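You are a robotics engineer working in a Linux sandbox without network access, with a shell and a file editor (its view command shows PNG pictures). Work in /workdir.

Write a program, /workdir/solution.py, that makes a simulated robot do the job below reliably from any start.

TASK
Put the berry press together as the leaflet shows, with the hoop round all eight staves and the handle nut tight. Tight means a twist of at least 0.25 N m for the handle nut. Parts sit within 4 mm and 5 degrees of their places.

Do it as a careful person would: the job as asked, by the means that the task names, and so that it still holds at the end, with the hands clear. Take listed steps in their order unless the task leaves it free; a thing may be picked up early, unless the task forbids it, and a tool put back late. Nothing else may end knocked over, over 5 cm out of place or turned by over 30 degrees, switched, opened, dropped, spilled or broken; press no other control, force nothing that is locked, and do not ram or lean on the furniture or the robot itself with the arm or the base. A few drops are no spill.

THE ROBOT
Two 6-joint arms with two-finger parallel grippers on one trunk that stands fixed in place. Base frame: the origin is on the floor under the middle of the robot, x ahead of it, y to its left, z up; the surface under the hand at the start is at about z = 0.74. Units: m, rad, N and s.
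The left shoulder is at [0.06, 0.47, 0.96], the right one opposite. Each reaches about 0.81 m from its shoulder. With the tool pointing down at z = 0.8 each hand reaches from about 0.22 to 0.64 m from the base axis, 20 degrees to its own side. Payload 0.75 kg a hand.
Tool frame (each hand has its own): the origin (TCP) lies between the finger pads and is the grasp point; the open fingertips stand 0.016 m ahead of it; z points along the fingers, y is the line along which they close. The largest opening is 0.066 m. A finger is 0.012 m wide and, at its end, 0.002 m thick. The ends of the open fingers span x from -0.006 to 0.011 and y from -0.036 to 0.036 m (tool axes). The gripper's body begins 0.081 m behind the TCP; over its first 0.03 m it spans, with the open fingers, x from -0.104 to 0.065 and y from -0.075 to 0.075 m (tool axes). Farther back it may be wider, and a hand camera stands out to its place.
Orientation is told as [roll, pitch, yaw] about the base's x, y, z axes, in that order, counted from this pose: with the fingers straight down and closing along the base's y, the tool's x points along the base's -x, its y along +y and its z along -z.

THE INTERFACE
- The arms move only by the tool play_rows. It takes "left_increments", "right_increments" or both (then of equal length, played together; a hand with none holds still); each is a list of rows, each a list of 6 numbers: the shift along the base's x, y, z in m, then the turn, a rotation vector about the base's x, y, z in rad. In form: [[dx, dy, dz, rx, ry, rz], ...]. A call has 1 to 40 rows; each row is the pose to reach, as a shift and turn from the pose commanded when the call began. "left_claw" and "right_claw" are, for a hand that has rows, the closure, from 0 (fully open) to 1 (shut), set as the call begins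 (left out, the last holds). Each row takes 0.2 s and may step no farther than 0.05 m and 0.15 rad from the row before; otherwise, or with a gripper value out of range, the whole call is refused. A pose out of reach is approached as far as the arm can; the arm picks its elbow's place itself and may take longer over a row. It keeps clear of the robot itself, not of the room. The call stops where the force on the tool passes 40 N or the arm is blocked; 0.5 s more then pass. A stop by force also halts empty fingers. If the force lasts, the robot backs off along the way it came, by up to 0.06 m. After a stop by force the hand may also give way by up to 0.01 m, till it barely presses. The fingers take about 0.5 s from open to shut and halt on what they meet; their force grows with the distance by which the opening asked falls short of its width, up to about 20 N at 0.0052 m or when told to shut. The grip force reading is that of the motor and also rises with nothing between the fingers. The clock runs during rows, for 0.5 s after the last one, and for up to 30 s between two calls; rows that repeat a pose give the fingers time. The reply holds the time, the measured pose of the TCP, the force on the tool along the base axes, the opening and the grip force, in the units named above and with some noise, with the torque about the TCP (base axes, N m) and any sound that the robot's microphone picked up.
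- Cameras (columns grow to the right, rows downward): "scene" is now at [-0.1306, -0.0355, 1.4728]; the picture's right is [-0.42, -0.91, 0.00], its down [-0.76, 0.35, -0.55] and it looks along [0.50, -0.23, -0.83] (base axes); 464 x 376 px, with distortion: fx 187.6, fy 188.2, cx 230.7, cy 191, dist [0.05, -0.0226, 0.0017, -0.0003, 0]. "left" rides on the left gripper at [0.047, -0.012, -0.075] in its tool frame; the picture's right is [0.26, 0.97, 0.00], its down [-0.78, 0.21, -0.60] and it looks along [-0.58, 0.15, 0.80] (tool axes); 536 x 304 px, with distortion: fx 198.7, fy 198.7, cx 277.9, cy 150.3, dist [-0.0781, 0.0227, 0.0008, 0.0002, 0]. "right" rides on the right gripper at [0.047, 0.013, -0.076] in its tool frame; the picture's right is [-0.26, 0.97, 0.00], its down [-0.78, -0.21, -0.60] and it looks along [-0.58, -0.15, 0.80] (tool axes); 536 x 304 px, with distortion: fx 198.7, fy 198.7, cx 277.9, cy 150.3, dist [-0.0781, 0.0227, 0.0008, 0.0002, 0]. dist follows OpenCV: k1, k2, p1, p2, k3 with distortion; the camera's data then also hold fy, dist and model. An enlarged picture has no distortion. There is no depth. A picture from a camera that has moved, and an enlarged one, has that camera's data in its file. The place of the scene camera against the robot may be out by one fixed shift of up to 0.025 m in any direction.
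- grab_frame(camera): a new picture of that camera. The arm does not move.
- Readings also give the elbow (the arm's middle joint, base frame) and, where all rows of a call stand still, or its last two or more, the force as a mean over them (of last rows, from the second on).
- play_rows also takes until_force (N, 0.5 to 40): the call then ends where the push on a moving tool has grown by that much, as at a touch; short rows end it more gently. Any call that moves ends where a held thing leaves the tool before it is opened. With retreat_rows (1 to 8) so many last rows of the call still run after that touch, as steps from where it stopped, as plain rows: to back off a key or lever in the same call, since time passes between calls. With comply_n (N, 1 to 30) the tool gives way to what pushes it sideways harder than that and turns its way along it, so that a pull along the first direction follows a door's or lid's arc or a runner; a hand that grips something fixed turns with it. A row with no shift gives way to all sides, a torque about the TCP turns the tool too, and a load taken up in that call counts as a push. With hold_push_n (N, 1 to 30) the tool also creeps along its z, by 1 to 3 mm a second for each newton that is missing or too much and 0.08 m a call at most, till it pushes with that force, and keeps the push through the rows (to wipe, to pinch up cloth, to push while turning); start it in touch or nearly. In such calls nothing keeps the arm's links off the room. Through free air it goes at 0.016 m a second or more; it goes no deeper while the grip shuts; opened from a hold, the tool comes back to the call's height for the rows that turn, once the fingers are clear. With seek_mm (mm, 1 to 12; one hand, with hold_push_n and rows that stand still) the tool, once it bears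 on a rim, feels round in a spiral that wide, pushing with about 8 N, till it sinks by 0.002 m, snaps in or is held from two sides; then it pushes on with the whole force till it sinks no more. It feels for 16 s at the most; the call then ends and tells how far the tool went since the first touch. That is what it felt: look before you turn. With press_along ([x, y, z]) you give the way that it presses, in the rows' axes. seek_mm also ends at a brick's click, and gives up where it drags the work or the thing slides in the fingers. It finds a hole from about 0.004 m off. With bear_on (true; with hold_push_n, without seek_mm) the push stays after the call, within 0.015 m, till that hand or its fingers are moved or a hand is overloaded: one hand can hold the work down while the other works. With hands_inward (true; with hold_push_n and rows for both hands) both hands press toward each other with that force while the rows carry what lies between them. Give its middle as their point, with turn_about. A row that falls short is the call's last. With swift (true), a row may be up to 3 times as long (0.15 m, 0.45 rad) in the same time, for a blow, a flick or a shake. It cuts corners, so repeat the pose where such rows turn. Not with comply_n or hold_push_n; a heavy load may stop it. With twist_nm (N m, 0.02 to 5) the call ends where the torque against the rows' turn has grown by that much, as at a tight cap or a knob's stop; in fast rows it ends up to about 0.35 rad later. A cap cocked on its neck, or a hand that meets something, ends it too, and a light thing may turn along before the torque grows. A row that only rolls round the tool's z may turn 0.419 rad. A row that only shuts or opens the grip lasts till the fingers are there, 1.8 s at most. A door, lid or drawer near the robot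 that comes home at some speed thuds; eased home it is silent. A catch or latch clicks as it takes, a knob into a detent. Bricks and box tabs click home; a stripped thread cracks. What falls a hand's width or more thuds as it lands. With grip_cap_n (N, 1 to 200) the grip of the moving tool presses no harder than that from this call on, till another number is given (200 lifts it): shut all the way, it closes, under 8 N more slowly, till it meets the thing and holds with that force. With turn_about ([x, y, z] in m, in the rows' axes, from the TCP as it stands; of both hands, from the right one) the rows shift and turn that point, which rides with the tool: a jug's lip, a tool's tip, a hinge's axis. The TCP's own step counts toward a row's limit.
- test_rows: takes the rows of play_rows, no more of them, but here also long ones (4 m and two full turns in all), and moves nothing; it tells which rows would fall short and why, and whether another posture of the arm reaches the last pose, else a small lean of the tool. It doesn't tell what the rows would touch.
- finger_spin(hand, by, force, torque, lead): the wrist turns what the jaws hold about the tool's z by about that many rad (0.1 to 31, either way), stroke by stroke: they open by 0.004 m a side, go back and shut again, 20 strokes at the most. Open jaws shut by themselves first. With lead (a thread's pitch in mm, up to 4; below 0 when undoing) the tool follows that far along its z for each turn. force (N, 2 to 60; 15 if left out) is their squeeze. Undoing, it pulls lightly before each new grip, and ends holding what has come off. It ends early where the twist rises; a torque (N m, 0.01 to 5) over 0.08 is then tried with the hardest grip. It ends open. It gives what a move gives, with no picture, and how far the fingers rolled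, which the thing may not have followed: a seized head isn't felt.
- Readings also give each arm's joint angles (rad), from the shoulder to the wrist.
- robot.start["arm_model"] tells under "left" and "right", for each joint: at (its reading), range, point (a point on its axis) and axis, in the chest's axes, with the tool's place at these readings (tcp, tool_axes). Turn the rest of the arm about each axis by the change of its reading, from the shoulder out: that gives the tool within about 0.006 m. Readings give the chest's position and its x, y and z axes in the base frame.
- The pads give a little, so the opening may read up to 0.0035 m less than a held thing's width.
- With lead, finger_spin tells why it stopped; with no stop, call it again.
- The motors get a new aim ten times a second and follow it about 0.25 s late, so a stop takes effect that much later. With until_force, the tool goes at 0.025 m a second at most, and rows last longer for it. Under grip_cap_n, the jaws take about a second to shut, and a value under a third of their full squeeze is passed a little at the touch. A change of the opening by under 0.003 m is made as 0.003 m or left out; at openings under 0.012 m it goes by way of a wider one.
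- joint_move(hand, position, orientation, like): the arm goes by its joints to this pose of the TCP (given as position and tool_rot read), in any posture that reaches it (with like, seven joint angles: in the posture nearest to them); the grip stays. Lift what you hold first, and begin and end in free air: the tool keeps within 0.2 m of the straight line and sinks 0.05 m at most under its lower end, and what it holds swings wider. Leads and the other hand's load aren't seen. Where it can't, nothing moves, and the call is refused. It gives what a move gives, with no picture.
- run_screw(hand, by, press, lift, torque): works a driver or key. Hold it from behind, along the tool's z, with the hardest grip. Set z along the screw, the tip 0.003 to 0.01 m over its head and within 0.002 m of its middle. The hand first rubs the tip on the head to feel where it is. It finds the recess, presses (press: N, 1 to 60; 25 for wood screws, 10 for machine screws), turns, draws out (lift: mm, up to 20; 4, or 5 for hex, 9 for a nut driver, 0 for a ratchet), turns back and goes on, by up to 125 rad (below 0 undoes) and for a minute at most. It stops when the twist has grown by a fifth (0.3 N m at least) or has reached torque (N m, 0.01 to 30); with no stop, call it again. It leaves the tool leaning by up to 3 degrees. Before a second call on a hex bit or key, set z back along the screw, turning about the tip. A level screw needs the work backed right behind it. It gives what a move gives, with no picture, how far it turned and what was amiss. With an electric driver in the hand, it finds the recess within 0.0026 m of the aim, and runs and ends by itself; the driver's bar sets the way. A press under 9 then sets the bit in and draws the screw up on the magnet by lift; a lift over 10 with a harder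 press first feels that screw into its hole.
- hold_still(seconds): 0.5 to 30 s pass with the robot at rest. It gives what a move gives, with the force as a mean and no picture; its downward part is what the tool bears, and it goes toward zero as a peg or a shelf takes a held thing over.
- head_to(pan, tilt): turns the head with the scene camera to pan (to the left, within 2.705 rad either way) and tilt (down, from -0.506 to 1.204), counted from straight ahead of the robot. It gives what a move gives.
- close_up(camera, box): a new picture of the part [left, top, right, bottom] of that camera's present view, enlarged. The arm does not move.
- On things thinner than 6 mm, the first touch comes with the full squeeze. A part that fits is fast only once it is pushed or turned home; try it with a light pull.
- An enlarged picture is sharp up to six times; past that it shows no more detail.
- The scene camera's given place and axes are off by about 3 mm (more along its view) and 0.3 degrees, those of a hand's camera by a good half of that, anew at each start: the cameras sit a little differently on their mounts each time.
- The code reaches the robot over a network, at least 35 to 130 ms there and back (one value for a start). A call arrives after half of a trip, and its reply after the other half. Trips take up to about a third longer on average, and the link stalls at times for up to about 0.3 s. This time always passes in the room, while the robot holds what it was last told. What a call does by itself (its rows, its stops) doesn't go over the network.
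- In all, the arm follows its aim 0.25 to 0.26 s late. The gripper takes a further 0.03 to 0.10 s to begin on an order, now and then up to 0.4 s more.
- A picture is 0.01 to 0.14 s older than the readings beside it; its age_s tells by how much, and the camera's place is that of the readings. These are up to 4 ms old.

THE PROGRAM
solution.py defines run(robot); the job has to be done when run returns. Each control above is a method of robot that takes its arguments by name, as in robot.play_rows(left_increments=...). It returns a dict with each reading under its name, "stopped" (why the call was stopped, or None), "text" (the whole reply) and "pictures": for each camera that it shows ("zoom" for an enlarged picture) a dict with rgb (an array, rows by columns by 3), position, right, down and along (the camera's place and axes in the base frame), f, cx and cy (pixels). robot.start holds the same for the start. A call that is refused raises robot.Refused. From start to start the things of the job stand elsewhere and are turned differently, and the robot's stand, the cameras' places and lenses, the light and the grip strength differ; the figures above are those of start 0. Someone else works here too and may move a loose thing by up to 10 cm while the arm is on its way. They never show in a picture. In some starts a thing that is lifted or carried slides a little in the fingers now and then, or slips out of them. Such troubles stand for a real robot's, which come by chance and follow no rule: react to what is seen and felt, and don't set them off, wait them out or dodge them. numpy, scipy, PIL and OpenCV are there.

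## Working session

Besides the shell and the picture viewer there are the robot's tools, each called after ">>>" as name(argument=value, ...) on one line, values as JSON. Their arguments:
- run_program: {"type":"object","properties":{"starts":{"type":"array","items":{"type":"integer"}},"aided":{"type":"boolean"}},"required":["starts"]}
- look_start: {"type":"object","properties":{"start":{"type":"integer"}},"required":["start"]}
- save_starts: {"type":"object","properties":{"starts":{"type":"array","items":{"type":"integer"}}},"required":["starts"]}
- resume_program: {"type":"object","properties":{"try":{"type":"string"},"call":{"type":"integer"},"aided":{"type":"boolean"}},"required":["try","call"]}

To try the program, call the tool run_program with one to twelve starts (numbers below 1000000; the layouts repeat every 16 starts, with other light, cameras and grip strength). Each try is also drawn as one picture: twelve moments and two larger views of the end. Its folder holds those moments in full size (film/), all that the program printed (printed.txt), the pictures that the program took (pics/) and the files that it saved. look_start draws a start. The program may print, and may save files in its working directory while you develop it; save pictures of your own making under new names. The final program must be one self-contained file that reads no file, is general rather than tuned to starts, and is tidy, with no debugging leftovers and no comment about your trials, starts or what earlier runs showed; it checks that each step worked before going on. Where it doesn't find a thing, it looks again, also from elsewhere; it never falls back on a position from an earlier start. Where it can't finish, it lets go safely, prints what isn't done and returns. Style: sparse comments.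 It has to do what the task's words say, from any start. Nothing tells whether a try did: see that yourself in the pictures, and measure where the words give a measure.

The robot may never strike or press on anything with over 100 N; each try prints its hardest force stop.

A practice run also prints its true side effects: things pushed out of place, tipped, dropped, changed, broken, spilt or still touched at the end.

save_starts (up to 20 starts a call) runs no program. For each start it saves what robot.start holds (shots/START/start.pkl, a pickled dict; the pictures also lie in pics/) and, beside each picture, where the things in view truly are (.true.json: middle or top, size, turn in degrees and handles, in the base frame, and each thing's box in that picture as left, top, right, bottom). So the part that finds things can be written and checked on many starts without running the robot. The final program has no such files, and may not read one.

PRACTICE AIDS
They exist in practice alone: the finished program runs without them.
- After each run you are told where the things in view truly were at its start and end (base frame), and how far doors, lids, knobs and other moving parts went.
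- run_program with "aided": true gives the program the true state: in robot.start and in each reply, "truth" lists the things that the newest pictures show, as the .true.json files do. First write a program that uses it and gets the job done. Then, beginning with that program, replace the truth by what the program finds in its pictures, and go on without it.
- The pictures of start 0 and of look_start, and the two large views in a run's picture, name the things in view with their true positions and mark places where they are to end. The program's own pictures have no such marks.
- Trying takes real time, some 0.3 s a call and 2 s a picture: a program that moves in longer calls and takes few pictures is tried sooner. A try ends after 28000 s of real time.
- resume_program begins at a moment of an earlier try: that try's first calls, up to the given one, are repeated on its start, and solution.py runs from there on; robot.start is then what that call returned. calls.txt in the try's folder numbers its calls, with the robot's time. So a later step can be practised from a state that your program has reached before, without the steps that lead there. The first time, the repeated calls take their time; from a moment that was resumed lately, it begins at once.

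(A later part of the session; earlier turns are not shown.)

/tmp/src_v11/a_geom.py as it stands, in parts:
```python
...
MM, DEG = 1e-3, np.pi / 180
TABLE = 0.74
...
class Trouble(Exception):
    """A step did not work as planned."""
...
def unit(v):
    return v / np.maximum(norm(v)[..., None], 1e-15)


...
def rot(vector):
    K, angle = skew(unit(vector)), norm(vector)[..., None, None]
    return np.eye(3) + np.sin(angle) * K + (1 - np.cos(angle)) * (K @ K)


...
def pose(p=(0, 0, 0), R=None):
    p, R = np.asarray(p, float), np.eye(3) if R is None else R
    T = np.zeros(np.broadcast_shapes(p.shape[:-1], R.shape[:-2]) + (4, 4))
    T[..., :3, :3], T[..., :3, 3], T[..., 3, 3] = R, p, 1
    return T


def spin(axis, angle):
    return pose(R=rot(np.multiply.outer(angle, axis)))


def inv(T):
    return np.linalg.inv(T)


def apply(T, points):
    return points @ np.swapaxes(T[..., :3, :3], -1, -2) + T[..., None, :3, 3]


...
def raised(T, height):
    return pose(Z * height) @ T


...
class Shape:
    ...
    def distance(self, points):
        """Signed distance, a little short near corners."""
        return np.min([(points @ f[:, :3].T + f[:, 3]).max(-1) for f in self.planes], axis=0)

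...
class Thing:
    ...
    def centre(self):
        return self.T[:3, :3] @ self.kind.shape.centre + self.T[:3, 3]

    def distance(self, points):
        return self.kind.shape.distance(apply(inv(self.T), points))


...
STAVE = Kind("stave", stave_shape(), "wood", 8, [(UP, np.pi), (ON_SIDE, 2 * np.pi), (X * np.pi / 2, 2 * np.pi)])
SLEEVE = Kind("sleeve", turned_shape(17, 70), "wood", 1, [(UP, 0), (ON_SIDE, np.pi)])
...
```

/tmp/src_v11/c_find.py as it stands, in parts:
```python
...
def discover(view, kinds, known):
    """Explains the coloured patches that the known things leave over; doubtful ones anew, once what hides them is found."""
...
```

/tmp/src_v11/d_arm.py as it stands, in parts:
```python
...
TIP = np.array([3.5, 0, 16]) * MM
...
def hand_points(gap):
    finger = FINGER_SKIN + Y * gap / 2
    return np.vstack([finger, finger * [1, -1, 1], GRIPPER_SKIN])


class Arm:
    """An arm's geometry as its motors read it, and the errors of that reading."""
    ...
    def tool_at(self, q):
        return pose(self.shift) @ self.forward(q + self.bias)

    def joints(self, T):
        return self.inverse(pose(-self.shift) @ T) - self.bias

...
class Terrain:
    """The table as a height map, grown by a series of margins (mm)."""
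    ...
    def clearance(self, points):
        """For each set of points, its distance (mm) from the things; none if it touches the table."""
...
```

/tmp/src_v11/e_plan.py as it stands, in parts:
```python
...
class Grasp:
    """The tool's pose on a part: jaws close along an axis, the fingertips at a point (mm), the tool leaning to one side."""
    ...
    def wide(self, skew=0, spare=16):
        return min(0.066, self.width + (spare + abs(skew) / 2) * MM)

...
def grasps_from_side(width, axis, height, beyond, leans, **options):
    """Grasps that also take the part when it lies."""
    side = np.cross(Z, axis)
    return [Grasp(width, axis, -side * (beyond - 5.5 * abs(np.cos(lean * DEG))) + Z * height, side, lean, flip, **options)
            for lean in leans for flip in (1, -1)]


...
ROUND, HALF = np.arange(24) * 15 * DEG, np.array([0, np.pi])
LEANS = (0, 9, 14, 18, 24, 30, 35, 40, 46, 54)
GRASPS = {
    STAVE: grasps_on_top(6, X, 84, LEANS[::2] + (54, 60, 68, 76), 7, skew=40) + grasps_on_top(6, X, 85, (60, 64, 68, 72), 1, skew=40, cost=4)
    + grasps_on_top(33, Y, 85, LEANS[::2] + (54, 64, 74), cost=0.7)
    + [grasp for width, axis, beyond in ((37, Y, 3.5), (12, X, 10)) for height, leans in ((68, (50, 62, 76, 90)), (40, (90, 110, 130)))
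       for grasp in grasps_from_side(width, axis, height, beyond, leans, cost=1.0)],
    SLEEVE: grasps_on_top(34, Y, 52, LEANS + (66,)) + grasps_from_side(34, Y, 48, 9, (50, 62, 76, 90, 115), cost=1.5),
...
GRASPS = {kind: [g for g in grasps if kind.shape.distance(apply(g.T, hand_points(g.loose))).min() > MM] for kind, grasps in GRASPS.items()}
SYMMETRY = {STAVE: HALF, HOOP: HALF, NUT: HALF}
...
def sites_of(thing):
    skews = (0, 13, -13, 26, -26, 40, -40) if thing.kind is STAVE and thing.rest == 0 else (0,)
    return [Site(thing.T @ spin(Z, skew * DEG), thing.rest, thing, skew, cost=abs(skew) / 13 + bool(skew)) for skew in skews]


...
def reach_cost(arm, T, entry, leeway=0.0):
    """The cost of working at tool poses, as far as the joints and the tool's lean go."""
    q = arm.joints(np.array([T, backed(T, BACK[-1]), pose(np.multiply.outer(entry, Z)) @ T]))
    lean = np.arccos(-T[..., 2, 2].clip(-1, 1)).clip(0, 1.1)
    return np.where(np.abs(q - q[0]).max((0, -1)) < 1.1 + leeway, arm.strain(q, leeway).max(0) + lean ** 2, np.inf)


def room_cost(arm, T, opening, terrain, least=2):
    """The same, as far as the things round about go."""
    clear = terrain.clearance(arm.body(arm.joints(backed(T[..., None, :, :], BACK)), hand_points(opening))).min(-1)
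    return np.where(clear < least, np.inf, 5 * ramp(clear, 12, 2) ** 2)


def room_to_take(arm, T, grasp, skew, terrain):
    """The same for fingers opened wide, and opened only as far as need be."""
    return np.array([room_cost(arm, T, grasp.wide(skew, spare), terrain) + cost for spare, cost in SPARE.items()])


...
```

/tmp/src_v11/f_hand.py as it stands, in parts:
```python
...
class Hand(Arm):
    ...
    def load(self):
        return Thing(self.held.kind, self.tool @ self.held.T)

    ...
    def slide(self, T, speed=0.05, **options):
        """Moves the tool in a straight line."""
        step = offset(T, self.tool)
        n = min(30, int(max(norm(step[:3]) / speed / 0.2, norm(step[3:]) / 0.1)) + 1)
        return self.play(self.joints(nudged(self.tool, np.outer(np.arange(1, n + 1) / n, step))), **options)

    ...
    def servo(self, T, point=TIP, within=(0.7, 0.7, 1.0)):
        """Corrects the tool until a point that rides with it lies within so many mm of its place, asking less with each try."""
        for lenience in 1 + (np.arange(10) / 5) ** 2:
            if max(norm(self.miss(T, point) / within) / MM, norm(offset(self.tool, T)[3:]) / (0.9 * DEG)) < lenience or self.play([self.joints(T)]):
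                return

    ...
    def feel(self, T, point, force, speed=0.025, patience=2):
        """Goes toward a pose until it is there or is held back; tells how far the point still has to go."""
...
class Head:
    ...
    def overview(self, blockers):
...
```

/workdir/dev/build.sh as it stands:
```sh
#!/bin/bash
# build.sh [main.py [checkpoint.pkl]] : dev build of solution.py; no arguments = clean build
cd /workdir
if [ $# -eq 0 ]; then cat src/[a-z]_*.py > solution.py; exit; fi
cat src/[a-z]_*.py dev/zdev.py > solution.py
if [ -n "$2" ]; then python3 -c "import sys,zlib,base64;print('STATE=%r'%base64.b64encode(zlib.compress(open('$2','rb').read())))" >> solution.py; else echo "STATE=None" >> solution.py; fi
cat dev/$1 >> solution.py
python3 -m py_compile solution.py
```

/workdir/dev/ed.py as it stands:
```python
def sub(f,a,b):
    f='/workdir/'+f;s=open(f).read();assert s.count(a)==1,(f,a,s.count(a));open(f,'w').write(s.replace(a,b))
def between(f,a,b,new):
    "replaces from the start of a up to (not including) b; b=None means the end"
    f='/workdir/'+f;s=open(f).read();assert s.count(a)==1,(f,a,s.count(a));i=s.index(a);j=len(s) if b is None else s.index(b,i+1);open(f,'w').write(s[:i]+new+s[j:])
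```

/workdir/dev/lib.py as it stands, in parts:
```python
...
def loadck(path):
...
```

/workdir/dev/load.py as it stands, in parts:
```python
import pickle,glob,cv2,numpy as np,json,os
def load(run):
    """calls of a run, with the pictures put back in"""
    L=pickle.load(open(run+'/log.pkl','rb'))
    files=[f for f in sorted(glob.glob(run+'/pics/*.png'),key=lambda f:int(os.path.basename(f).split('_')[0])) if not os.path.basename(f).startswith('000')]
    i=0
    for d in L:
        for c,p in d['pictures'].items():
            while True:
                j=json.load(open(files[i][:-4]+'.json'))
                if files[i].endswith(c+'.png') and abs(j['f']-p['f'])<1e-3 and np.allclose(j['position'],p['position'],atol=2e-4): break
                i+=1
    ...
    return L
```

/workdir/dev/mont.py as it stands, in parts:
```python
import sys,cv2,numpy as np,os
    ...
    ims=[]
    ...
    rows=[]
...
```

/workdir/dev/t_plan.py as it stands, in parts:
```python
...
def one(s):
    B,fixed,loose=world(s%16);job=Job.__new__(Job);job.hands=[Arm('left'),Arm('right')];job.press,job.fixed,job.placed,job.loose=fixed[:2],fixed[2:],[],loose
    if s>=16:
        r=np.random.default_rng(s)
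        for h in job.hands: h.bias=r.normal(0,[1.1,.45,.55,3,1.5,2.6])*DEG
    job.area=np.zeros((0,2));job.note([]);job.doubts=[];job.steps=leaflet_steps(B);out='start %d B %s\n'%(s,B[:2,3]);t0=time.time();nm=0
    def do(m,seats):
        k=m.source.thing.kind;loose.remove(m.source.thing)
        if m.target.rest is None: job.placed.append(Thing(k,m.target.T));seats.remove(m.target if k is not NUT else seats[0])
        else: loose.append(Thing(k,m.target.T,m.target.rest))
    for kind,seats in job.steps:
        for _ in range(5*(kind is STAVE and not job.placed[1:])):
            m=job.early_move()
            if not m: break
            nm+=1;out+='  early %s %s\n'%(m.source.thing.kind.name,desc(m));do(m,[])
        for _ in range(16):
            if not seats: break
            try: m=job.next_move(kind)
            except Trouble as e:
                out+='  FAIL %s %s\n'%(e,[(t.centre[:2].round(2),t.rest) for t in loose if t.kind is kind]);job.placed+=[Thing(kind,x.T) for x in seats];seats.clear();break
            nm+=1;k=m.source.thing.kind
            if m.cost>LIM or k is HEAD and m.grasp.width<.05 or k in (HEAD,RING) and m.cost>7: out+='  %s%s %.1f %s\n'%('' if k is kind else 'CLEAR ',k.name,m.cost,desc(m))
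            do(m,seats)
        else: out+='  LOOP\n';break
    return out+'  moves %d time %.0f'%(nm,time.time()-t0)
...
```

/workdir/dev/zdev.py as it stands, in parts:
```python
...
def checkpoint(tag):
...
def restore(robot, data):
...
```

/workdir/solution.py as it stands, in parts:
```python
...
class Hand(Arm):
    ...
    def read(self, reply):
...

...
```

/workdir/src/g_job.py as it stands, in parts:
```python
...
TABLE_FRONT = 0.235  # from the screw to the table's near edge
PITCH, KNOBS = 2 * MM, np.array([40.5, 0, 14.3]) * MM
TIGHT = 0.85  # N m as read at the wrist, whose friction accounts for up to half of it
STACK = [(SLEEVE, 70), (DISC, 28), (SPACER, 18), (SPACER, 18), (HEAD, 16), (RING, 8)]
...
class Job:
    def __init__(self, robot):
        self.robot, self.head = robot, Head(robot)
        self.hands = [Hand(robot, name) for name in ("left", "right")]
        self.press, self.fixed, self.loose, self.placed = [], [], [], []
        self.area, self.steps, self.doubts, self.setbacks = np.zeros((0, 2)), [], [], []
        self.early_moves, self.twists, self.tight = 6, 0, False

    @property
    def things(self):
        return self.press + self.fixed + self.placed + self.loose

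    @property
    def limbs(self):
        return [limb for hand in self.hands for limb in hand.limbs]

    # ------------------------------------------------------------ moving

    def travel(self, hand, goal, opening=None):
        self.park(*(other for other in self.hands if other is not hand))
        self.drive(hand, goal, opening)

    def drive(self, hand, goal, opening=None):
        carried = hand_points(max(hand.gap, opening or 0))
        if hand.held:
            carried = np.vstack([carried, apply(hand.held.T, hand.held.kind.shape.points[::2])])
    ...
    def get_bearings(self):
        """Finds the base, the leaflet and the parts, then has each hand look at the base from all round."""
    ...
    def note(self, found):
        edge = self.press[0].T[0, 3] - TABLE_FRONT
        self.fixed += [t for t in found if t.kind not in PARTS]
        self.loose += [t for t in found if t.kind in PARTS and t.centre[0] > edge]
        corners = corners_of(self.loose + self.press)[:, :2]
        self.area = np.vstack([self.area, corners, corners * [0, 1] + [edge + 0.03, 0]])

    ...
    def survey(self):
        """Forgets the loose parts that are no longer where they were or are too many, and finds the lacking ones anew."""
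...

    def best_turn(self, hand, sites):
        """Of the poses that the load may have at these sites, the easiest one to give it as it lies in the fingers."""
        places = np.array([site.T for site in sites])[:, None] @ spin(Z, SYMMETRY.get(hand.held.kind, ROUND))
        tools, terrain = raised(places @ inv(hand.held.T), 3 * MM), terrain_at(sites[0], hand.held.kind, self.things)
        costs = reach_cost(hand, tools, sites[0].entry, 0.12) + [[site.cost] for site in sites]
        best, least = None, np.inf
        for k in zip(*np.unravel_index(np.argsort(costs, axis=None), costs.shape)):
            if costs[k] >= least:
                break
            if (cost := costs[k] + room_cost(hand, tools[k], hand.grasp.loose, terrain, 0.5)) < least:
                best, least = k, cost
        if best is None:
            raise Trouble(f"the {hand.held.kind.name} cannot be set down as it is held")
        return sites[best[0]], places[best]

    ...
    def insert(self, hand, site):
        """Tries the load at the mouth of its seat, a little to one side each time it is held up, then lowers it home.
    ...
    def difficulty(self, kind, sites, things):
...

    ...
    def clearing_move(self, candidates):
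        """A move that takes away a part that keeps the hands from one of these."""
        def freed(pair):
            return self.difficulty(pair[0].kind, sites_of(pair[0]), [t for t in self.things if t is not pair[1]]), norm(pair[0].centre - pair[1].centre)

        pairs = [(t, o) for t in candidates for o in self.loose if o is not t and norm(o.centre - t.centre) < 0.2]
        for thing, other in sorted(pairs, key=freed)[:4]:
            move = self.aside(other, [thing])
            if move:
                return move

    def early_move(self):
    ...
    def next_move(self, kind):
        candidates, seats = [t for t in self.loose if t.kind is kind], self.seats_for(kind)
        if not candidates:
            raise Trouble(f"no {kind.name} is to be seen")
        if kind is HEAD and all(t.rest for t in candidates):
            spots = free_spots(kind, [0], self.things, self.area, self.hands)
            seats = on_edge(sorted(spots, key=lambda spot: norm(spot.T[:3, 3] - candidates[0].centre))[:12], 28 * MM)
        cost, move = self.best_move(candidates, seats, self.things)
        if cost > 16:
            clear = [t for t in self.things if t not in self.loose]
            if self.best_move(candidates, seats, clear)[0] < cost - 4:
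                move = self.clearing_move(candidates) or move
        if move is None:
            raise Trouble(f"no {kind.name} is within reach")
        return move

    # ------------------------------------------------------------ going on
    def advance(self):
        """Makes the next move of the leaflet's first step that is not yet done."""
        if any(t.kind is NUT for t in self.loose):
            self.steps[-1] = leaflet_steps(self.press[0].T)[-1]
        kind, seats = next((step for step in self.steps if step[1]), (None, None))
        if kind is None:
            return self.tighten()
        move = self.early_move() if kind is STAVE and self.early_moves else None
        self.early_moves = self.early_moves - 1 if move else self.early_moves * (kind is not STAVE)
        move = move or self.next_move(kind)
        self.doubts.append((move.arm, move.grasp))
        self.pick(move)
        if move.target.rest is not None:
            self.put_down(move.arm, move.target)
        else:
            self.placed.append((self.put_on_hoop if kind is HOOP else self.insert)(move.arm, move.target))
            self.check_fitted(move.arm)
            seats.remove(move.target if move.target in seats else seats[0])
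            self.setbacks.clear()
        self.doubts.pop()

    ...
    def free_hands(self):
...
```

View /workdir/pics/m.png

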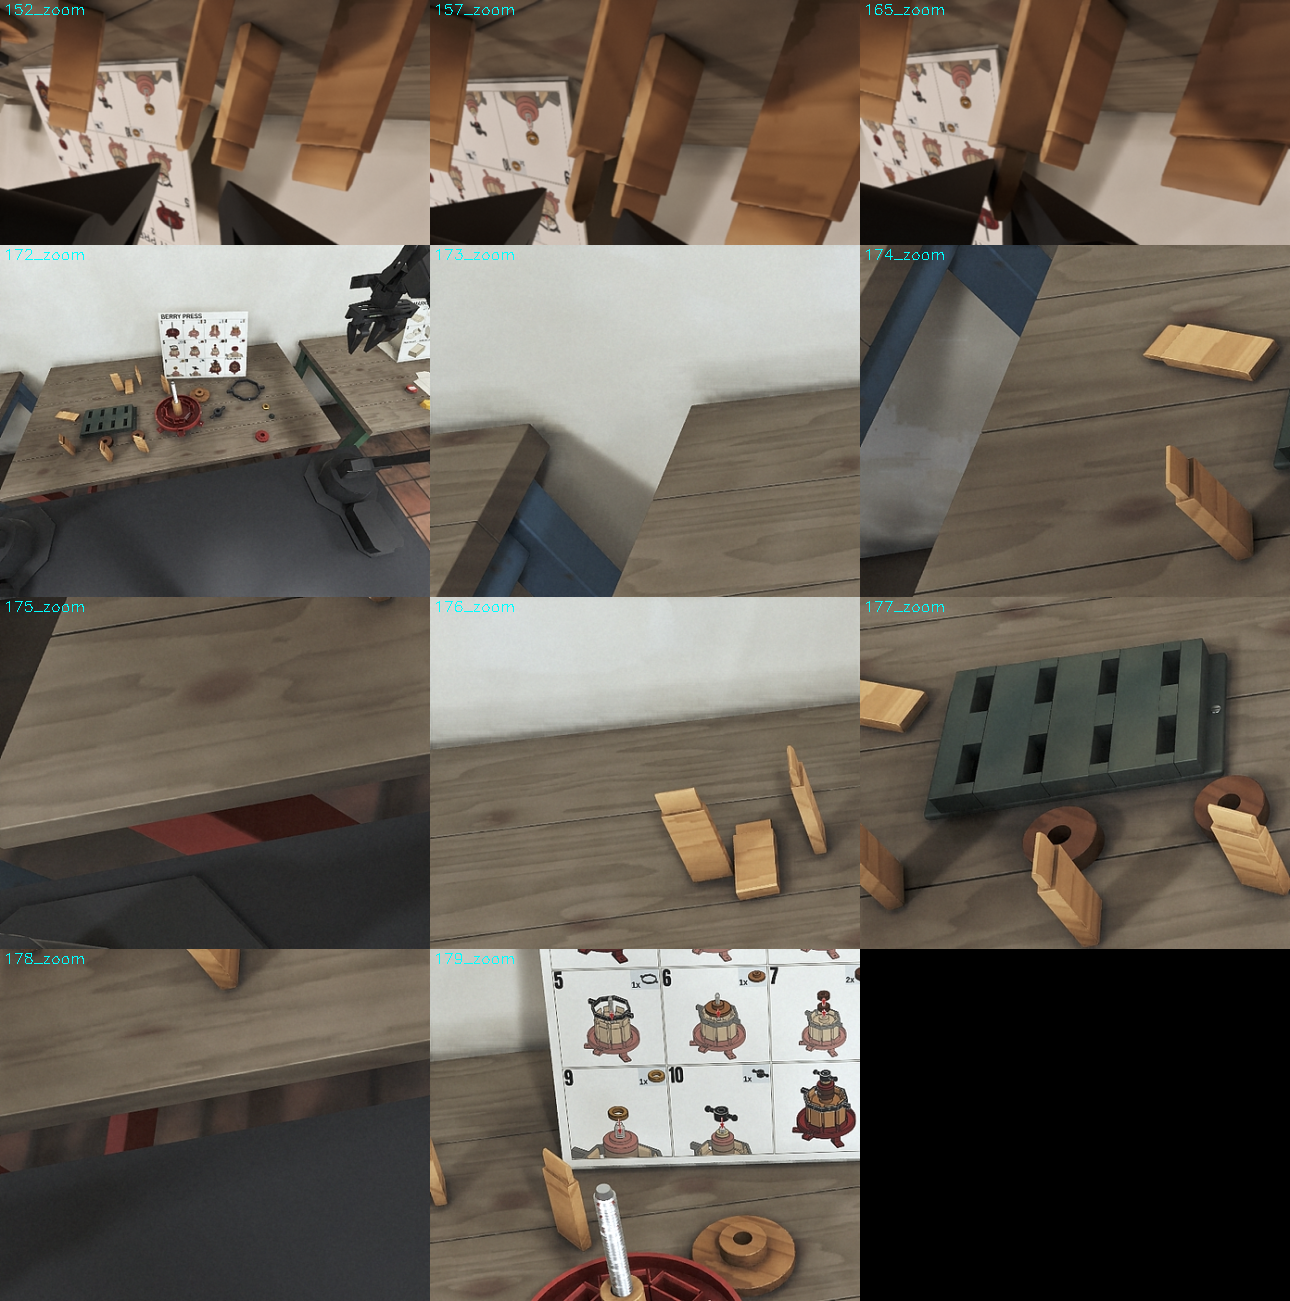

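```bash
cd /workdir/dev; cat > t_far.py <<'EOF'
from lib import *
arms=[Arm('left'),Arm('right')]; terr=Terrain([])
def able(kind,rest,gs,r,yaws,arm=arms[0],bear=-20*DEG):
    out=[]
    p=arm.shoulder*[1,1,0]+r*np.array([np.cos(bear),np.sin(bear),0])+Z*TABLE
    for yaw in yaws:
        T=pose(p)@spin(Z,bear+yaw*DEG)@kind.rests[rest][0]; best=np.inf
        for g in gs:
            for turn in spin(Z,SYMMETRY.get(kind,ROUND)):
                tool=T@turn@g.T
                if apply(tool,hand_points(g.wide())[::7])[:,2].min()<=TABLE: continue
                c=reach_cost(arm,tool,0.03,0.08)
                if np.isfinite(c): c=c+room_to_take(arm,tool,g,0,terr).min()
                best=min(best,c)
        out.append(best)
    return np.array(out)
if __name__=='__main__':
    yaws=np.arange(0,181,15)
    extra=[g for w,a,b in ((37,Y,3.5),(12,X,10)) for h,l in ((14,(110,125,135,144)),(70,(36,44))) for g in grasps_from_side(w,a,h,b,l)]
    extra=[g for g in extra if STAVE.shape.distance(apply(g.T, hand_points(g.loose))).min() > MM];print(len(GRASPS[STAVE]),len(extra))
    print('yaw ',yaws)
    for rest in (1,2):
        for r in (.56,.6,.64,.68,.72,.76,.79):
            print(rest,r,*[' '.join('%2.0f'%c if np.isfinite(c) else ' -' for c in able(STAVE,rest,gs,r,yaws))+'  |' for gs in (GRASPS[STAVE],extra)])
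EOF
OMP_NUM_THREADS=1 python3 t_far.py; python3 - <<'EOF'
import pickle,numpy as np,sys
sys.path.insert(0,'/workdir/dev')
rs=[]
for s in range(16):
    B,lf,F=pickle.load(open('/workdir/dev/true%d.pkl'%s,'rb'))
    for n,T,r in F:
        d=min(np.hypot(T[0,3]-.06,T[1,3]-y) for y in(.47,-.47))
        if d>.56: rs.append((round(d,2),n[:6]))
print(sorted(rs))
EOF
```

```text
68 24
yaw  [  0  15  30  45  60  75  90 105 120 135 150 165 180]
1 0.56  0  0  0  0  0  0  0  0  0  0  0  0  0  |  0  0  0  0  0  0  1  1  1  1  1  3  -  |
1 0.6  0  0  0  0  0  3  -  2  0  0  0  0  0  |  0  0  0  0  0  2  -  6  1  1  1  4  -  |
1 0.64  0  0  0  0  4  -  -  -  2  0  0  0  0  |  0  0  0  0  2  -  -  -  4  1  1  4  -  |
1 0.68  4  1  1  6  -  -  -  -  -  1  0  0  0  |  1  1  0  2  -  -  -  -  -  3  1  3  -  |
1 0.72  3  3  -  -  -  -  -  -  -  -  1  0  1  |  1  1  2  -  -  -  -  -  -  -  5  2  -  |
1 0.76  -  -  -  -  -  -  -  -  -  -  -  5  4  |  4  -  -  -  -  -  -  -  -  -  -  -  -  |
1 0.79  -  -  -  -  -  -  -  -  -  -  -  -  -  |  -  -  -  -  -  -  -  -  -  -  -  -  -  |
2 0.56  0  0  0  0  0  0  0  0  0  0  0  0  0  |  1  0  0  0  0  0  0  0  0  0  0  0  1  |
2 0.6  -  3  0  0  0  0  0  0  0  0  0  3  -  |  -  2  0  0  0  0  0  0  0  0  0  2  -  |
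2 0.64  -  -  4  0  0  0  0  0  0  0  4  -  -  |  -  -  2  0  0  0  0  0  0  0  2  -  -  |
2 0.68  -  -  -  5  1  1  3  1  1  5  -  -  -  |  -  -  -  1  0  1  1  1  0  1  -  -  -  |
2 0.72  -  -  -  -  -  3  2  3  -  -  -  -  -  |  -  -  -  -  1  1  1  1  1  -  -  -  -  |
2 0.76  -  -  -  -  -  -  -  -  -  -  -  -  -  |  -  -  -  -  -  4  4  4  -  -  -  -  -  |
2 0.79  -  -  -  -  -  -  -  -  -  -  -  -  -  |  -  -  -  -  -  -  -  -  -  -  -  -  -  |
[(np.float64(0.56), 'handle'), (np.float64(0.56), 'hoop'), (np.float64(0.56), 'rack'), (np.float64(0.56), 'stave'), (np.float64(0.57), 'handle'), (np.float64(0.57), 'rack'), (np.float64(0.57), 'sleeve'), (np.float64(0.57), 'spacer'), (np.float64(0.57), 'spacer'), (np.float64(0.57), 'stave'), (np.float64(0.58), 'handle'), (np.float64(0.58), 'stave'), (np.float64(0.59), 'rack'), (np.float64(0.59), 'rack'), (np.float64(0.59), 'sleeve'), (np.float64(0.59), 'stave'), (np.float64(0.59), 'stave'), (np.float64(0.59), 'stave'), (np.float64(0.59), 'stave'), (np.float64(0.59), 'stave'), (np.float64(0.6), 'rack'), (np.float64(0.6), 'sleeve'), (np.float64(0.6), 'stave'), (np.float64(0.6), 'stave'), (np.float64(0.61), 'spacer'), (np.float64(0.61), 'stave'), (np.float64(0.61), 'stave'), (np.float64(0.61), 'stave'), (np.float64(0.61), 'stave'), (np.float64(0.61), 'stave'), (np.float64(0.61), 'stave'), (np.float64(0.61), 'stave'), (np.float64(0.62), 'stave'), (np.float64(0.63), 'spacer'), (np.float64(0.63), 'stave'), (np.float64(0.63), 'stave'), (np.float64(0.63), 'stave'), (np.float64(0.63), 'stave'), (np.float64(0.64), 'handle'), (np.float64(0.64), 'handle'), (np.float64(0.64), 'stave'), (np.float64(0.65), 'spacer'), (np.float64(0.65), 'stave'), (np.float64(0.65), 'stave'), (np.float64(0.65), 'stave'), (np.float64(0.66), 'pressi'), (np.float64(0.66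), 'rack'), (np.float64(0.66), 'rack'), (np.float64(0.66), 'rack'), (np.float64(0.66), 'spacer'), (np.float64(0.66), 'stave'), (np.float64(0.67), 'sleeve'), (np.float64(0.67), 'stave'), (np.float64(0.67), 'stave'), (np.float64(0.68), 'spacer'), (np.float64(0.68), 'spacer'), (np.float64(0.68), 'stave'), (np.float64(0.68), 'stave'), (np.float64(0.68), 'stave'), (np.float64(0.69), 'spacer'), (np.float64(0.69), 'stave'), (np.float64(0.69), 'stave'), (np.float64(0.7), 'spacer'), (np.float64(0.7), 'stave'), (np.float64(0.7), 'stave'), (np.float64(0.7), 'stave'), (np.float64(0.7), 'stave'), (np.float64(0.7), 'stave'), (np.float64(0.7), 'stave'), (np.float64(0.71), 'stave'), (np.float64(0.72), 'stave'), (np.float64(0.72), 'stave'), (np.float64(0.73), 'stave'), (np.float64(0.75), 'stave'), (np.float64(0.76), 'stave'), (np.float64(0.76), 'stave'), (np.float64(0.77), 'stave')]
```

```bash
cd /workdir/runs; n=0; for d in 0[1-4][0-9]_start*; do [ -f $d/log.txt ] || continue; p=$(grep -c " PICK " $d/log.txt); n=$((n+p)); awk -v d=$d '/ PICK /{pk=$4" "$5; at=$0; sub(/.* at /,"",at); sub(/\].*/,"]",at)} /TROUBLE.*(slipped out|held thing left)/{w=1; printf "\n%s %s %s %s %s ->", d, $2, pk, at, ($0~/held thing/?"trav":"seen")} w&&/ found /{s=$0; sub(/.* found /,"",s); sub(/score.*/,"",s); printf " %s", s} w&&/ PICK /{w=0} w&&/TROUBLE no /{s=$0; sub(/.*TROUBLE/,"",s); printf " !!%s", s; w=0}' $d/log.txt; done | sed -E 's/ +/ /g; s/\.[0-9]?//g' | cut -c1-150; echo; echo picks $n
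```

```text
014_start5 #517 hoop right [ 507 -416 748 ] seen -> hoop [ 518 -428 748 ] rest 0 
029_start32 #104 sleeve right [387 147 775 ] seen -> stave [394 223 790 ] rest 0 stave [456 184 746 ] rest 1 sleeve [389 108 756] rest 1 spacer [504 2
029_start36 #1121 spacer left [416 168 749 ] trav -> spacer [411 177 749 ] rest 0 
029_start38 #928 thrust head [ 303 -501 748 ] trav -> thrust head [ 296 -426 748 ] rest 1 !! no thrust head is within reach
034_start51 #787 brass ring [ 347 -703 744 ] seen -> brass ring [ 345 -700 744 ] rest 0 
034_start62 #1007 thrust head [ 286 -571 748 ] trav -> thrust head [ 325 -559 748 ] rest 0 
035_start38 #0 trav ->
035_start38 #982 thrust head [ 296 -426 748 ] seen -> thrust head [ 300 -430 748 ] rest 1 
036_start70 #156 sleeve left [590 168 775 ] trav -> !! no sleeve is to be seen
036_start71 #738 thrust head [ 366 -543 748 ] trav -> thrust head [ 542 -358 748 ] rest 0 
036_start73 #809 thrust head [ 343 -451 748 ] trav -> thrust head [ 344 -451 748 ] rest 0 
037_start73 #807 thrust head [ 343 -451 748 ] trav -> thrust head [ 349 -449 748 ] rest 0 
039_start80 #661 hoop right [ 473 -497 748 ] trav -> hoop [ 479 -504 748 ] rest 0 
039_start80 #822 spacer right [ 340 -140 749 ] trav -> spacer [ 418 -202 749 ] rest 0 
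039_start86 #627 hoop right [ 547 -396 748 ] seen -> hoop [ 546 -395 748 ] rest 0 
044_start98 #581 hoop right [ 559 -457 748 ] trav -> hoop [ 521 -386 748 ] rest 0 
046_start117 #693 spacer right [260 -1 749 ] seen -> spacer [261 -1 749 ] rest 0 
046_start117 #771 thrust head [ 437 -640 748 ] seen -> thrust head [ 437 -641 748 ] rest 0 
046_start118 #848 pressing disc [ 340 -350 754 ] seen -> pressing disc [ 338 -349 754 ] rest 0 thrust head [ 293 -543 748 ] rest 0 

picks 0
```

```bash
cd /workdir; cat > /tmp/e4.py <<'EOF'
import sys; sys.path.insert(0,'dev')
from ed import *
sub('src/g_job.py','''    def best_turn(self, hand, sites):''','''    def draw_in(self, things):
        """Drags one of these parts, which no grasp reaches, nearer under the shut fingertips."""
        options = []
        for thing, hand, swerve in itertools.product(things, self.hands, (0, 30, -30, 60, -60)):
            inward = unit((hand.shoulder - thing.centre) * [1, 1, 0])
            way = pose(np.outer(np.linspace(0, DRAG, 7), rot(Z * swerve * DEG) @ inward))
            terrain, points = Terrain([t for t in self.things if t is not thing]), apply(thing.T, thing.kind.shape.points)
            top = np.r_[thing.centre[:2] + inward[:2] * 5 * MM, points[:, 2].max()]
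            if top[2] < TABLE + 0.04 and terrain.clearance(apply(way[2:], points + Z * 2 * MM)).min() >= 7:
                for lean, flip in itertools.product(LEANS, (1, -1)):
                    tools = way @ pose(top) @ Grasp(0, np.cross(Z, inward), 0 * X, inward, lean, flip).T
                    cost = (reach_cost(hand, tools, 0.03, 0.08) + room_cost(hand, tools, 0, terrain)).max()
                    options += [(cost + abs(swerve) / 20, hand, tools)] * bool(np.isfinite(cost))
        if not options:
            raise Trouble(f"no {things[0].kind.name} is within reach")
        _, hand, tools = min(options, key=lambda option: option[0])
        self.travel(hand, hand.joints(raised(tools[0], 0.03)), 0)
        hand.servo(raised(tools[0], 0.015), within=(2, 2, 3))
        hand.feel(raised(tools[0], -0.008), TIP, 5)
        hand.slide(tools[-1] @ inv(tools[0]) @ hand.tool, 0.02, hold_push_n=4, press_along=[0, 0, -1])
        hand.slide(raised(hand.tool, 0.04))
        self.survey()

    def best_turn(self, hand, sites):''')
sub('src/g_job.py','''TIGHT = 0.85''','''DRAG = 0.07
TIGHT = 0.85''')
EOF
python3 /tmp/e4.py; cat > dev/m14.py <<'EOF'
def far(job):
    job.head.overview(job.limbs) if 0 else job.robot.grab_frame(camera="scene")
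    return [(np.round(np.array(t["centre"]) / MM), t["yaw"], t["tilt"]) for t in TRUTH[0] if "stave" in t["name"] and t["centre"][2] < .77 and t["centre"][1] < .4]
@guarded
def run(robot):
    robot.start.update(pickle.loads(zlib.decompress(base64.b64decode(START))))
    r = robot.hold_still(seconds=.5); robot.start.update({k: v for k, v in r.items() if k != "pictures"})
    robot.start["pictures"].update({c: robot.grab_frame(camera=c)["pictures"][c] for c in ("left", "right", "scene")})
    job = Job(robot); job.get_bearings()
    job.placed.append(Thing(SLEEVE, job.steps[0][1].pop().T)); checkpoint("far")
    for k in range(2):
        thing = min((t for t in job.loose if t.kind is STAVE and t.rest), key=lambda t: t.centre[1])
        print("est", thing.centre / MM, "true", far(job), "difficulty", job.difficulty(STAVE, sites_of(thing), job.things))
        job.draw_in([thing])
    print(far(job))
EOF
sed -n 120,175p dev/zdev.py | cut -c1-220
```

```text
    cost, m = f(s, *a)
    if m is not None: m.cost = cost
    return cost, m
@wrap_method(Job, "pick")
def _(f, s, m):
    TARGET[0] = m.source.thing
    say("PICK", m.source.thing.kind.name, m.arm.name, "at", m.source.thing.centre / MM, "rest", m.source.thing.rest, "w %.0f tilt %.0f skew %d cost %.1f" % (m.grasp.width / MM, tilt(m.source.T @ m.turn @ m.grasp.T), m.so
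    return f(s, m)
@wrap_method(Job, "note")
def _(f, s, found):
    f(s, found)
    for t in found: say("  found", t.kind.name, t.centre / MM, "rest", t.rest, "score %.2f" % t.score)
@wrap_method(Head, "overview")
def _(f, s, *a):
    v = f(s, *a); cv2.imwrite("v%04d_overview.jpg" % NCALL[0], np.clip(v.rgb - 6, 0, 255).astype(np.uint8)[..., ::-1]); return v
@wrap_method(Job, "__init__")
def _(f, s, robot): JOB[0] = s; f(s, robot)
@wrap_method(Job, "get_bearings")
def _(f, s): f(s); truth_of(s.press[0]); say("BASE", s.press[0].T[:3, 3] / MM, heading(s.press[0].T) / DEG, "true shift", SHIFT[0] is not None and SHIFT[0] / MM)
NAMED = {k.name: k for k in PARTS + (RACK, PEG, BASE, SCREW, ELBOW_ROOM)}
NAMED.update({"g%s%d" % (k.name, i): g for k, gs in GRASPS.items() for i, g in enumerate(gs)})
class Pk(pickle.Pickler):
    def persistent_id(s, o):
        if isinstance(o, Tap): return "robot"
        if isinstance(o, Kind) and o.name in NAMED: return o.name
        if isinstance(o, np.ndarray) and o.ndim == 3 and o.dtype == np.uint8: return "img%d,%d" % o.shape[:2]
        if isinstance(o, type) and o.__name__ in globals() and o.__module__ == __name__: return "cls" + o.__name__
def checkpoint(tag):
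    with open("ck%04d.pkl" % NCALL[0], "wb") as f: Pk(f).dump((JOB[0], NCALL[0], SHIFT[0]))
def restore(robot, data):
    class Un(pickle.Unpickler):
        def persistent_load(s, k):
            if k == "robot": return robot
            if k.startswith("img"): return np.zeros((*map(int, k[3:].split(",")), 3), np.uint8)
            return globals()[k[3:]] if k.startswith("cls") else NAMED[k]
    JOB[0], NCALL[0], SHIFT[0] = Un(io.BytesIO(zlib.decompress(base64.b64decode(data)))).load()
    robot.start = dict(robot.start, pictures={"scene": JOB[0].head.lens, **{h.name: h.lens for h in JOB[0].hands}})
    return JOB[0]
def guarded(body):
    def run(robot):
        try: body(Tap(robot))
        except (Exception, KeyboardInterrupt) as e: say(traceback.format_exc()); print("EXC", repr(e)[:200])
        for h in JOB[0].hands if JOB[0] else []: say("last", h.name, h.q / DEG)
        say("END real %.0f" % (time.time() - T0)); pickle.dump(VIEWS, open("views.pkl", "wb")); pickle.dump(LOADS, open("loads.pkl", "wb"))
    return run
@wrap_method(Job, "sighted")
def _(f, s, view, thing, reaches):
    r = f(s, view, thing, reaches)
    if thing.kind is HEAD and r.shown > .5:
        o = settle(view, laid(HEAD, r.T, 1 - r.rest), [t for t in s.things if t is not thing], (5, 3, 2, 1.3, 0.8), prior([6, 6, 2], [0.5, 0.5, 10]))
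        say("  HEADREST", r.rest, "score %.2f other %.2f" % (r.score, o.score), "hand" if view is LASTVIEW[0] else "scene", true_of("thrust"))
    return r
@wrap_method(Hand, "ease_down")
def _(f, s, aim):
    r = f(s, aim); say("  EASE", r, s.miss(aim, s.foot) / MM); return r
```

```bash
cd /workdir; cp solution.py /tmp/solution_047.py; python3 - <<'EOF'
s=open('/workdir/dev/m14.py').read()
s=s.replace('''    robot.start.update(pickle.loads(zlib.decompress(base64.b64decode(START))))
    r = robot.hold_still(seconds=.5); robot.start.update({k: v for k, v in r.items() if k != "pictures"})
    robot.start["pictures"].update({c: robot.grab_frame(camera=c)["pictures"][c] for c in ("left", "right", "scene")})
''','''    r = robot.hold_still(seconds=.5)
    robot.start = dict(r, pictures={c: robot.grab_frame(camera=c)["pictures"][c] for c in ("left", "right", "scene")})
''').replace('job.head.overview(job.limbs) if 0 else ','')
s=s.replace('''    job = Job(robot); job.get_bearings()
''','''    job = Job(robot); search = Job.search; Job.search = lambda s: None; job.get_bearings()
''')
open('/workdir/dev/m14.py','w').write(s)
EOF
dev/build.sh m14.py
```

```text
(no output)
```

>>> resume_program(try="047_start116", call=162, aided=true)

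```text
start 116: the program ran to its end; ended at 345 s after 84 calls; force stops 0; side effects: none; picture: runs/048_start116/film.png
truly, at the start (base frame, m): screw sleeve middle [0.308, -0.033, 0.775], turned -161.0 degrees; oak pressing disc middle [0.613, -0.11, 0.754], turned -125.0 degrees; spacer block middle [0.419, 0.303, 0.749], turned 57.0 degrees; spacer block middle [0.424, 0.178, 0.749], turned 53.0 degrees; thrust head middle [0.329, -0.327, 0.748], turned -45.0 degrees; brass ring middle [0.483, -0.397, 0.744], turned -78.0 degrees; basket stave middle [0.73, 0.265, 0.79], turned 5.0 degrees; basket stave middle [0.76, 0.168, 0.79], turned -85.0 degrees; basket stave middle [0.357, 0.153, 0.79], turned 153.0 degrees; basket stave middle [0.663, 0.229, 0.79], turned -146.0 degrees; basket stave middle [0.406, 0.426, 0.79], turned 102.0 degrees; basket stave middle [0.67, 0.043, 0.79], turned 125.0 degrees; basket stave middle [0.347, 0.279, 0.79], turned -88.0 degrees; basket stave middle [0.597, 0.486, 0.746], turned -140.0 degrees; iron hoop middle [0.608, -0.339, 0.748], turned 89.0 degrees; handle nut middle [0.485, -0.171, 0.752], turned 125.0 degrees
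truly, at the end (base frame, m): screw sleeve middle [0.496, 0.001, 0.811], turned 179.0 degrees; oak pressing disc middle [0.613, -0.11, 0.754], turned -125.0 degrees; spacer block middle [0.419, 0.303, 0.749], turned 57.0 degrees; spacer block middle [0.424, 0.178, 0.749], turned 53.0 degrees; thrust head middle [0.329, -0.327, 0.748], turned -45.0 degrees; brass ring middle [0.483, -0.397, 0.744], turned -78.0 degrees; basket stave middle [0.73, 0.265, 0.79], turned 4.0 degrees; basket stave middle [0.76, 0.168, 0.79], turned -85.0 degrees; basket stave middle [0.357, 0.153, 0.79], turned 153.0 degrees; basket stave middle [0.742, 0.226, 0.746], turned -28.0 degrees; basket stave middle [0.406, 0.426, 0.79], turned 102.0 degrees; basket stave middle [0.67, 0.043, 0.79], turned 125.0 degrees; basket stave middle [0.347, 0.279, 0.79], turned -88.0 degrees; basket stave middle [0.597, 0.486, 0.746], turned -140.0 degrees; iron hoop middle [0.608, -0.339, 0.748], turned 89.0 degrees; handle nut middle [0.485, -0.171, 0.752], turned 125.0 degrees
est [738.5 239.8 746. ] true [(array([742., 226., 746.]), -28.0, 90)] difficulty inf
EXC Trouble('no stave is within reach')
```

```bash
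cd /workdir/dev; ls ../runs/048_start116/*.pkl; cat > t_drag.py <<'EOF'
from lib import *
import t_far
j=loadck('048_start116/'+sorted(glob.glob('/workdir/runs/048_start116/ck*.pkl'))[-1].split('/')[-1])
t=min((t for t in j.loose if t.kind is STAVE and t.rest),key=lambda t:t.centre[1])
j.loose=[x for x in j.loose if x is t or x.kind is not STAVE]
print(t.rest,t.centre,t.T[:3,2],j.hands[0].bias/DEG,j.hands[0].shift,j.difficulty(STAVE,sites_of(t),j.things))
class Stop(Exception): pass
def travel(hand,q,o): print('travel',hand.name,q,np.degrees(np.arccos(-hand.tool_at(q)[2,2])));raise Stop
j.travel=travel
try: j.draw_in([t])
except Exception as e: print(repr(e))
G=GRASPS[STAVE]
for h,l in ((14,(125,)),(14,(135,)),(14,(142,)),(20,(130,)),(20,(140,))):
    GRASPS[STAVE]=G+grasps_from_side(37,Y,h,3.5,l); print(h,l,j.difficulty(STAVE,sites_of(t),j.things))
EOF
OMP_NUM_THREADS=1 python3 t_drag.py; tail -3 ../runs/047_start116/calls.txt; awk '$4=="play_rows"{l=$0} END{print l}' ../runs/047_start116/calls.txt;  sed -n 575,610p ../runs/047_start116/calls.txt | awk '{printf "%s:%s:%s ", $1,$2,substr($4,1,4)}'
```

```text
../runs/048_start116/ck0083.pkl
../runs/048_start116/loads.pkl
../runs/048_start116/views.pkl
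1 [0.74 0.24 0.75] [1.   0.08 0.  ] [-1.37  0.23 -0.39  2.51 -1.62 -0.85] [-0.01  0.02  0.  ] inf
travel left [-0.33  1.15  0.69 -0.02  0.64 -0.02] 40.00000000000001
Stop()
14 (125,) 7.8841776219043425
14 (135,) inf
14 (142,) inf
20 (130,) 5.686430505974664
20 (140,) inf
764 792.3 s close_up
765 792.4 s close_up
766 798.0 s hold_still
604 734.3 s play_rows
575:700.3:clos 576:703.9:play 577:704.9:hold 578:705.0:clos 579:705.2:clos 580:705.4:clos 581:706.2:play 582:707.0:play 583:707.9:play 584:708.7:play 585:709.4:play 586:710.2:play 587:711.0:play 588:711.8:play 589:713.3:play 590:714.7:play 591:715.4:play 592:717.1:play 593:717.9:play 594:718.7:play 595:719.8:hold 596:719.8:clos 597:721.5:play 598:723.3:play 599:724.4:hold 600:724.4:clos 601:727.2:hold 602:728.5:play 603:730.1:play 604:734.3:play 605:734.4:clos 606:734.4:clos 607:734.5:clos 608:734.6:clos 609:734.6:clos 610:734.7:clos 
```

```bash
cd /workdir; cat > /tmp/e5.py <<'EOF'
import sys; sys.path.insert(0,'dev')
from ed import *
between('src/g_job.py','''    def draw_in(self, things):''','''    def best_turn(self, hand, sites):''','''    def draw_in(self, kind):
        """Drags a low part that no grasp reaches toward a shoulder, under the shut fingertips."""
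        stranded = [t for t in self.loose if t.kind is kind and np.isinf(self.difficulty(kind, sites_of(t), self.things))]
        options = []
        for thing, hand, swerve in itertools.product(stranded, self.hands, (0, 30, -30, 60, -60)):
            inward = unit((hand.shoulder - thing.centre) * [1, 1, 0])
            way = pose(np.outer(np.linspace(0, 0.07, 7), rot(Z * swerve * DEG) @ inward))
            terrain, points = Terrain([t for t in self.things if t is not thing]), apply(thing.T, thing.kind.shape.points)
            top, swept = np.r_[thing.centre[:2], points[:, 2].max()], apply(way[2:], points + Z * 2 * MM)
            if top[2] < TABLE + 0.04 and swept[..., 0].min() > self.table_edge + 0.03 and terrain.clearance(swept).min() >= 7:
                for lean, flip in itertools.product(LEANS, (1, -1)):
                    tools = way @ pose(top) @ Grasp(0, np.cross(Z, inward), 0 * X, inward, lean, flip).T
                    cost = (reach_cost(hand, tools, 0.03, 0.08) + room_cost(hand, tools, 0, terrain)).max()
                    options.append((cost + abs(swerve) / 20, hand, tools))
        cost, hand, tools = min(options, key=lambda option: option[0], default=(np.inf, None, None))
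        if np.isfinite(cost):
            self.travel(hand, hand.joints(raised(tools[0], 0.03)), 0)
            hand.servo(raised(tools[0], 0.015), within=(2, 2, 3))
            hand.feel(raised(tools[0], -0.008), TIP, 5)
            hand.slide(tools[-1] @ inv(tools[0]) @ hand.tool, 0.02, hold_push_n=4, press_along=[0, 0, -1])
            hand.slide(raised(hand.tool, 0.04))

''')
sub('src/g_job.py','''DRAG = 0.07
''','')
sub('src/g_job.py','''        edge = self.press[0].T[0, 3] - TABLE_FRONT
        self.fixed +=''','''        self.fixed +=''')
sub('src/g_job.py','''t.centre[0] > edge]''','''t.centre[0] > self.table_edge]''')
sub('src/g_job.py','''[edge + 0.03, 0]]''','''[self.table_edge + 0.03, 0]]''')
sub('src/g_job.py','''    # ------------------------------------------------------------ moving
''','''    @property
    def table_edge(self):
        return self.press[0].T[0, 3] - TABLE_FRONT

    # ------------------------------------------------------------ moving
''')
sub('src/g_job.py','''        if move is None:
            raise Trouble(f"no {kind.name} is within reach")
        return move
''','''        return move
''')
sub('src/g_job.py','''        move = move or self.next_move(kind)
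''','''        move = move or self.next_move(kind)
        if move is None:
            self.draw_in(kind)
            raise Trouble(f"no {kind.name} is within reach")
''')
sub('dev/t_plan.py','''            try: m=job.next_move(kind)
''','''            try:
                m=job.next_move(kind)
                if m is None: raise Trouble('no '+kind.name)
''')
EOF
python3 /tmp/e5.py; cat > dev/m14.py <<'EOF'
def far(job):
    job.robot.grab_frame(camera="scene")
    return [(np.round(np.array(t["centre"]) / MM), t["yaw"], t["tilt"]) for t in TRUTH[0] if "stave" in t["name"] and t["centre"][2] < .8]
@guarded
def run(robot):
    r = robot.hold_still(seconds=.5)
    job = restore(robot, STATE)
    for h in job.hands: h.read(r)
    thing = min((t for t in job.loose if t.kind is STAVE and t.rest), key=lambda t: t.centre[1])
    job.loose = [x for x in job.loose if x is thing or x.kind is not STAVE]
    job.placed += [Thing(STAVE, s.T) for k in (1, 2) for s in job.steps[k][1]]
    difficulty = Job.difficulty; Job.difficulty = lambda *a: np.inf
    for k in range(2):
        thing = next(t for t in job.loose if t.kind is STAVE)
        print("est", thing.centre / MM, "true", far(job), "difficulty", difficulty(job, STAVE, sites_of(thing), job.things))
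        job.draw_in(STAVE); job.free_hands()
        job.loose.remove(thing); job.note(discover(job.head.overview(job.limbs), [STAVE], job.things))
    print(far(job))
EOF
dev/build.sh m14.py runs/048_start116/ck0083.pkl
```

```text
(no output)
```

>>> resume_program(try="047_start116", call=604, aided=true)

```text
start 116: the program ran to its end; ended at 750 s after 40 calls; force stops 0; side effects: none; picture: runs/049_start116/film.png
truly, at the start (base frame, m): screw sleeve middle [0.308, -0.033, 0.775], turned -161.0 degrees; oak pressing disc middle [0.613, -0.11, 0.754], turned -125.0 degrees; spacer block middle [0.419, 0.303, 0.749], turned 57.0 degrees; spacer block middle [0.424, 0.178, 0.749], turned 53.0 degrees; thrust head middle [0.329, -0.327, 0.748], turned -45.0 degrees; brass ring middle [0.483, -0.397, 0.744], turned -78.0 degrees; basket stave middle [0.73, 0.265, 0.79], turned 5.0 degrees; basket stave middle [0.76, 0.168, 0.79], turned -85.0 degrees; basket stave middle [0.357, 0.153, 0.79], turned 153.0 degrees; basket stave middle [0.663, 0.229, 0.79], turned -146.0 degrees; basket stave middle [0.406, 0.426, 0.79], turned 102.0 degrees; basket stave middle [0.67, 0.043, 0.79], turned 125.0 degrees; basket stave middle [0.347, 0.279, 0.79], turned -88.0 degrees; basket stave middle [0.597, 0.486, 0.746], turned -140.0 degrees; iron hoop middle [0.608, -0.339, 0.748], turned 89.0 degrees; handle nut middle [0.485, -0.171, 0.752], turned 125.0 degrees
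truly, at the end (base frame, m): screw sleeve middle [0.496, 0.001, 0.811], turned 179.0 degrees; oak pressing disc middle [0.613, -0.11, 0.754], turned -125.0 degrees; spacer block middle [0.419, 0.303, 0.749], turned 57.0 degrees; spacer block middle [0.424, 0.178, 0.749], turned 53.0 degrees; thrust head middle [0.329, -0.327, 0.748], turned -45.0 degrees; brass ring middle [0.483, -0.397, 0.744], turned -78.0 degrees; basket stave middle [0.536, -0.041, 0.826], turned 135.0 degrees; basket stave middle [0.454, 0.041, 0.826], turned 135.0 degrees; basket stave middle [0.553, 0.0, 0.826], turned -180.0 degrees; basket stave middle [0.742, 0.226, 0.746], turned -28.0 degrees; basket stave middle [0.537, 0.041, 0.826], turned -135.0 degrees; basket stave middle [0.495, -0.058, 0.826], turned -90.0 degrees; basket stave middle [0.495, 0.058, 0.826], turned 90.0 degrees; basket stave middle [0.437, 0.0, 0.826], turned 0.0 degrees; iron hoop middle [0.608, -0.339, 0.748], turned 89.0 degrees; handle nut middle [0.485, -0.171, 0.752], turned 125.0 degrees
est [738.5 239.8 746. ] true [(array([742., 226., 746.]), -28.0, 90)] difficulty inf
est [738.3 239.7 746. ] true [(array([742., 226., 746.]), -28.0, 90)] difficulty inf
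[(array([742., 226., 746.]), -28.0, 90)]
```

```bash
cd /workdir; cut -c1-170 runs/049_start116/log.txt | head -30; cd dev; python3 - <<'EOF'
from lib import *
j=loadck('048_start116/ck0083.pkl')
t=min((t for t in j.loose if t.kind is STAVE and t.rest),key=lambda t:t.centre[1])
j.loose=[x for x in j.loose if x is t or x.kind is not STAVE]
hand=j.hands[0];terrain=Terrain([x for x in j.things if x is not t])
inward = unit((hand.shoulder - t.centre) * [1, 1, 0]);way = pose(np.outer(np.linspace(0, 0.07, 7), inward))
for near in (0,5,12,20):
  top=np.r_[t.centre[:2]+inward[:2]*near*MM,TABLE+.012]
  for lean in (35,40,46,54,62):
    for flip in (1,-1):
        tools = way @ pose(top) @ Grasp(0, np.cross(Z, inward), 0 * X, inward, lean, flip).T
        a,b=reach_cost(hand, tools, 0.03, 0.08),room_cost(hand, tools, 0, terrain)
        if np.isfinite(a).all(): print(near,lean,flip,a.max().round(1),b.round(1))
EOF
```

```text
 735.3 #84 FREE [(None, 21.9), (None, 19.8)]
 737.9 #102   found stave [738.3 239.7 746. ] rest 1 score 0.91
 737.9 #103 FREE [(None, 21.9), (None, 19.8)]
 744.9 #121   found stave [738.2 239.7 746. ] rest 1 score 0.92
 744.9 #122 last left [  5.9 -20.5  91.5   0.5 109.5   7.8]
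 744.9 #122 last right [ -7.2 -21.5  91.3   1.1 109.3  -6.9]
 744.9 #122 END real 615
5 40 -1 6.5 [0.  0.  0.2 inf inf inf inf]
12 40 -1 4.3 [0.  0.  2.4 inf inf inf inf]
20 35 -1 5.4 [0.  0.1 0.1 0.1 0.1 0.1 0.1]
20 40 -1 4.8 [0.  1.2 inf inf inf inf inf]
```

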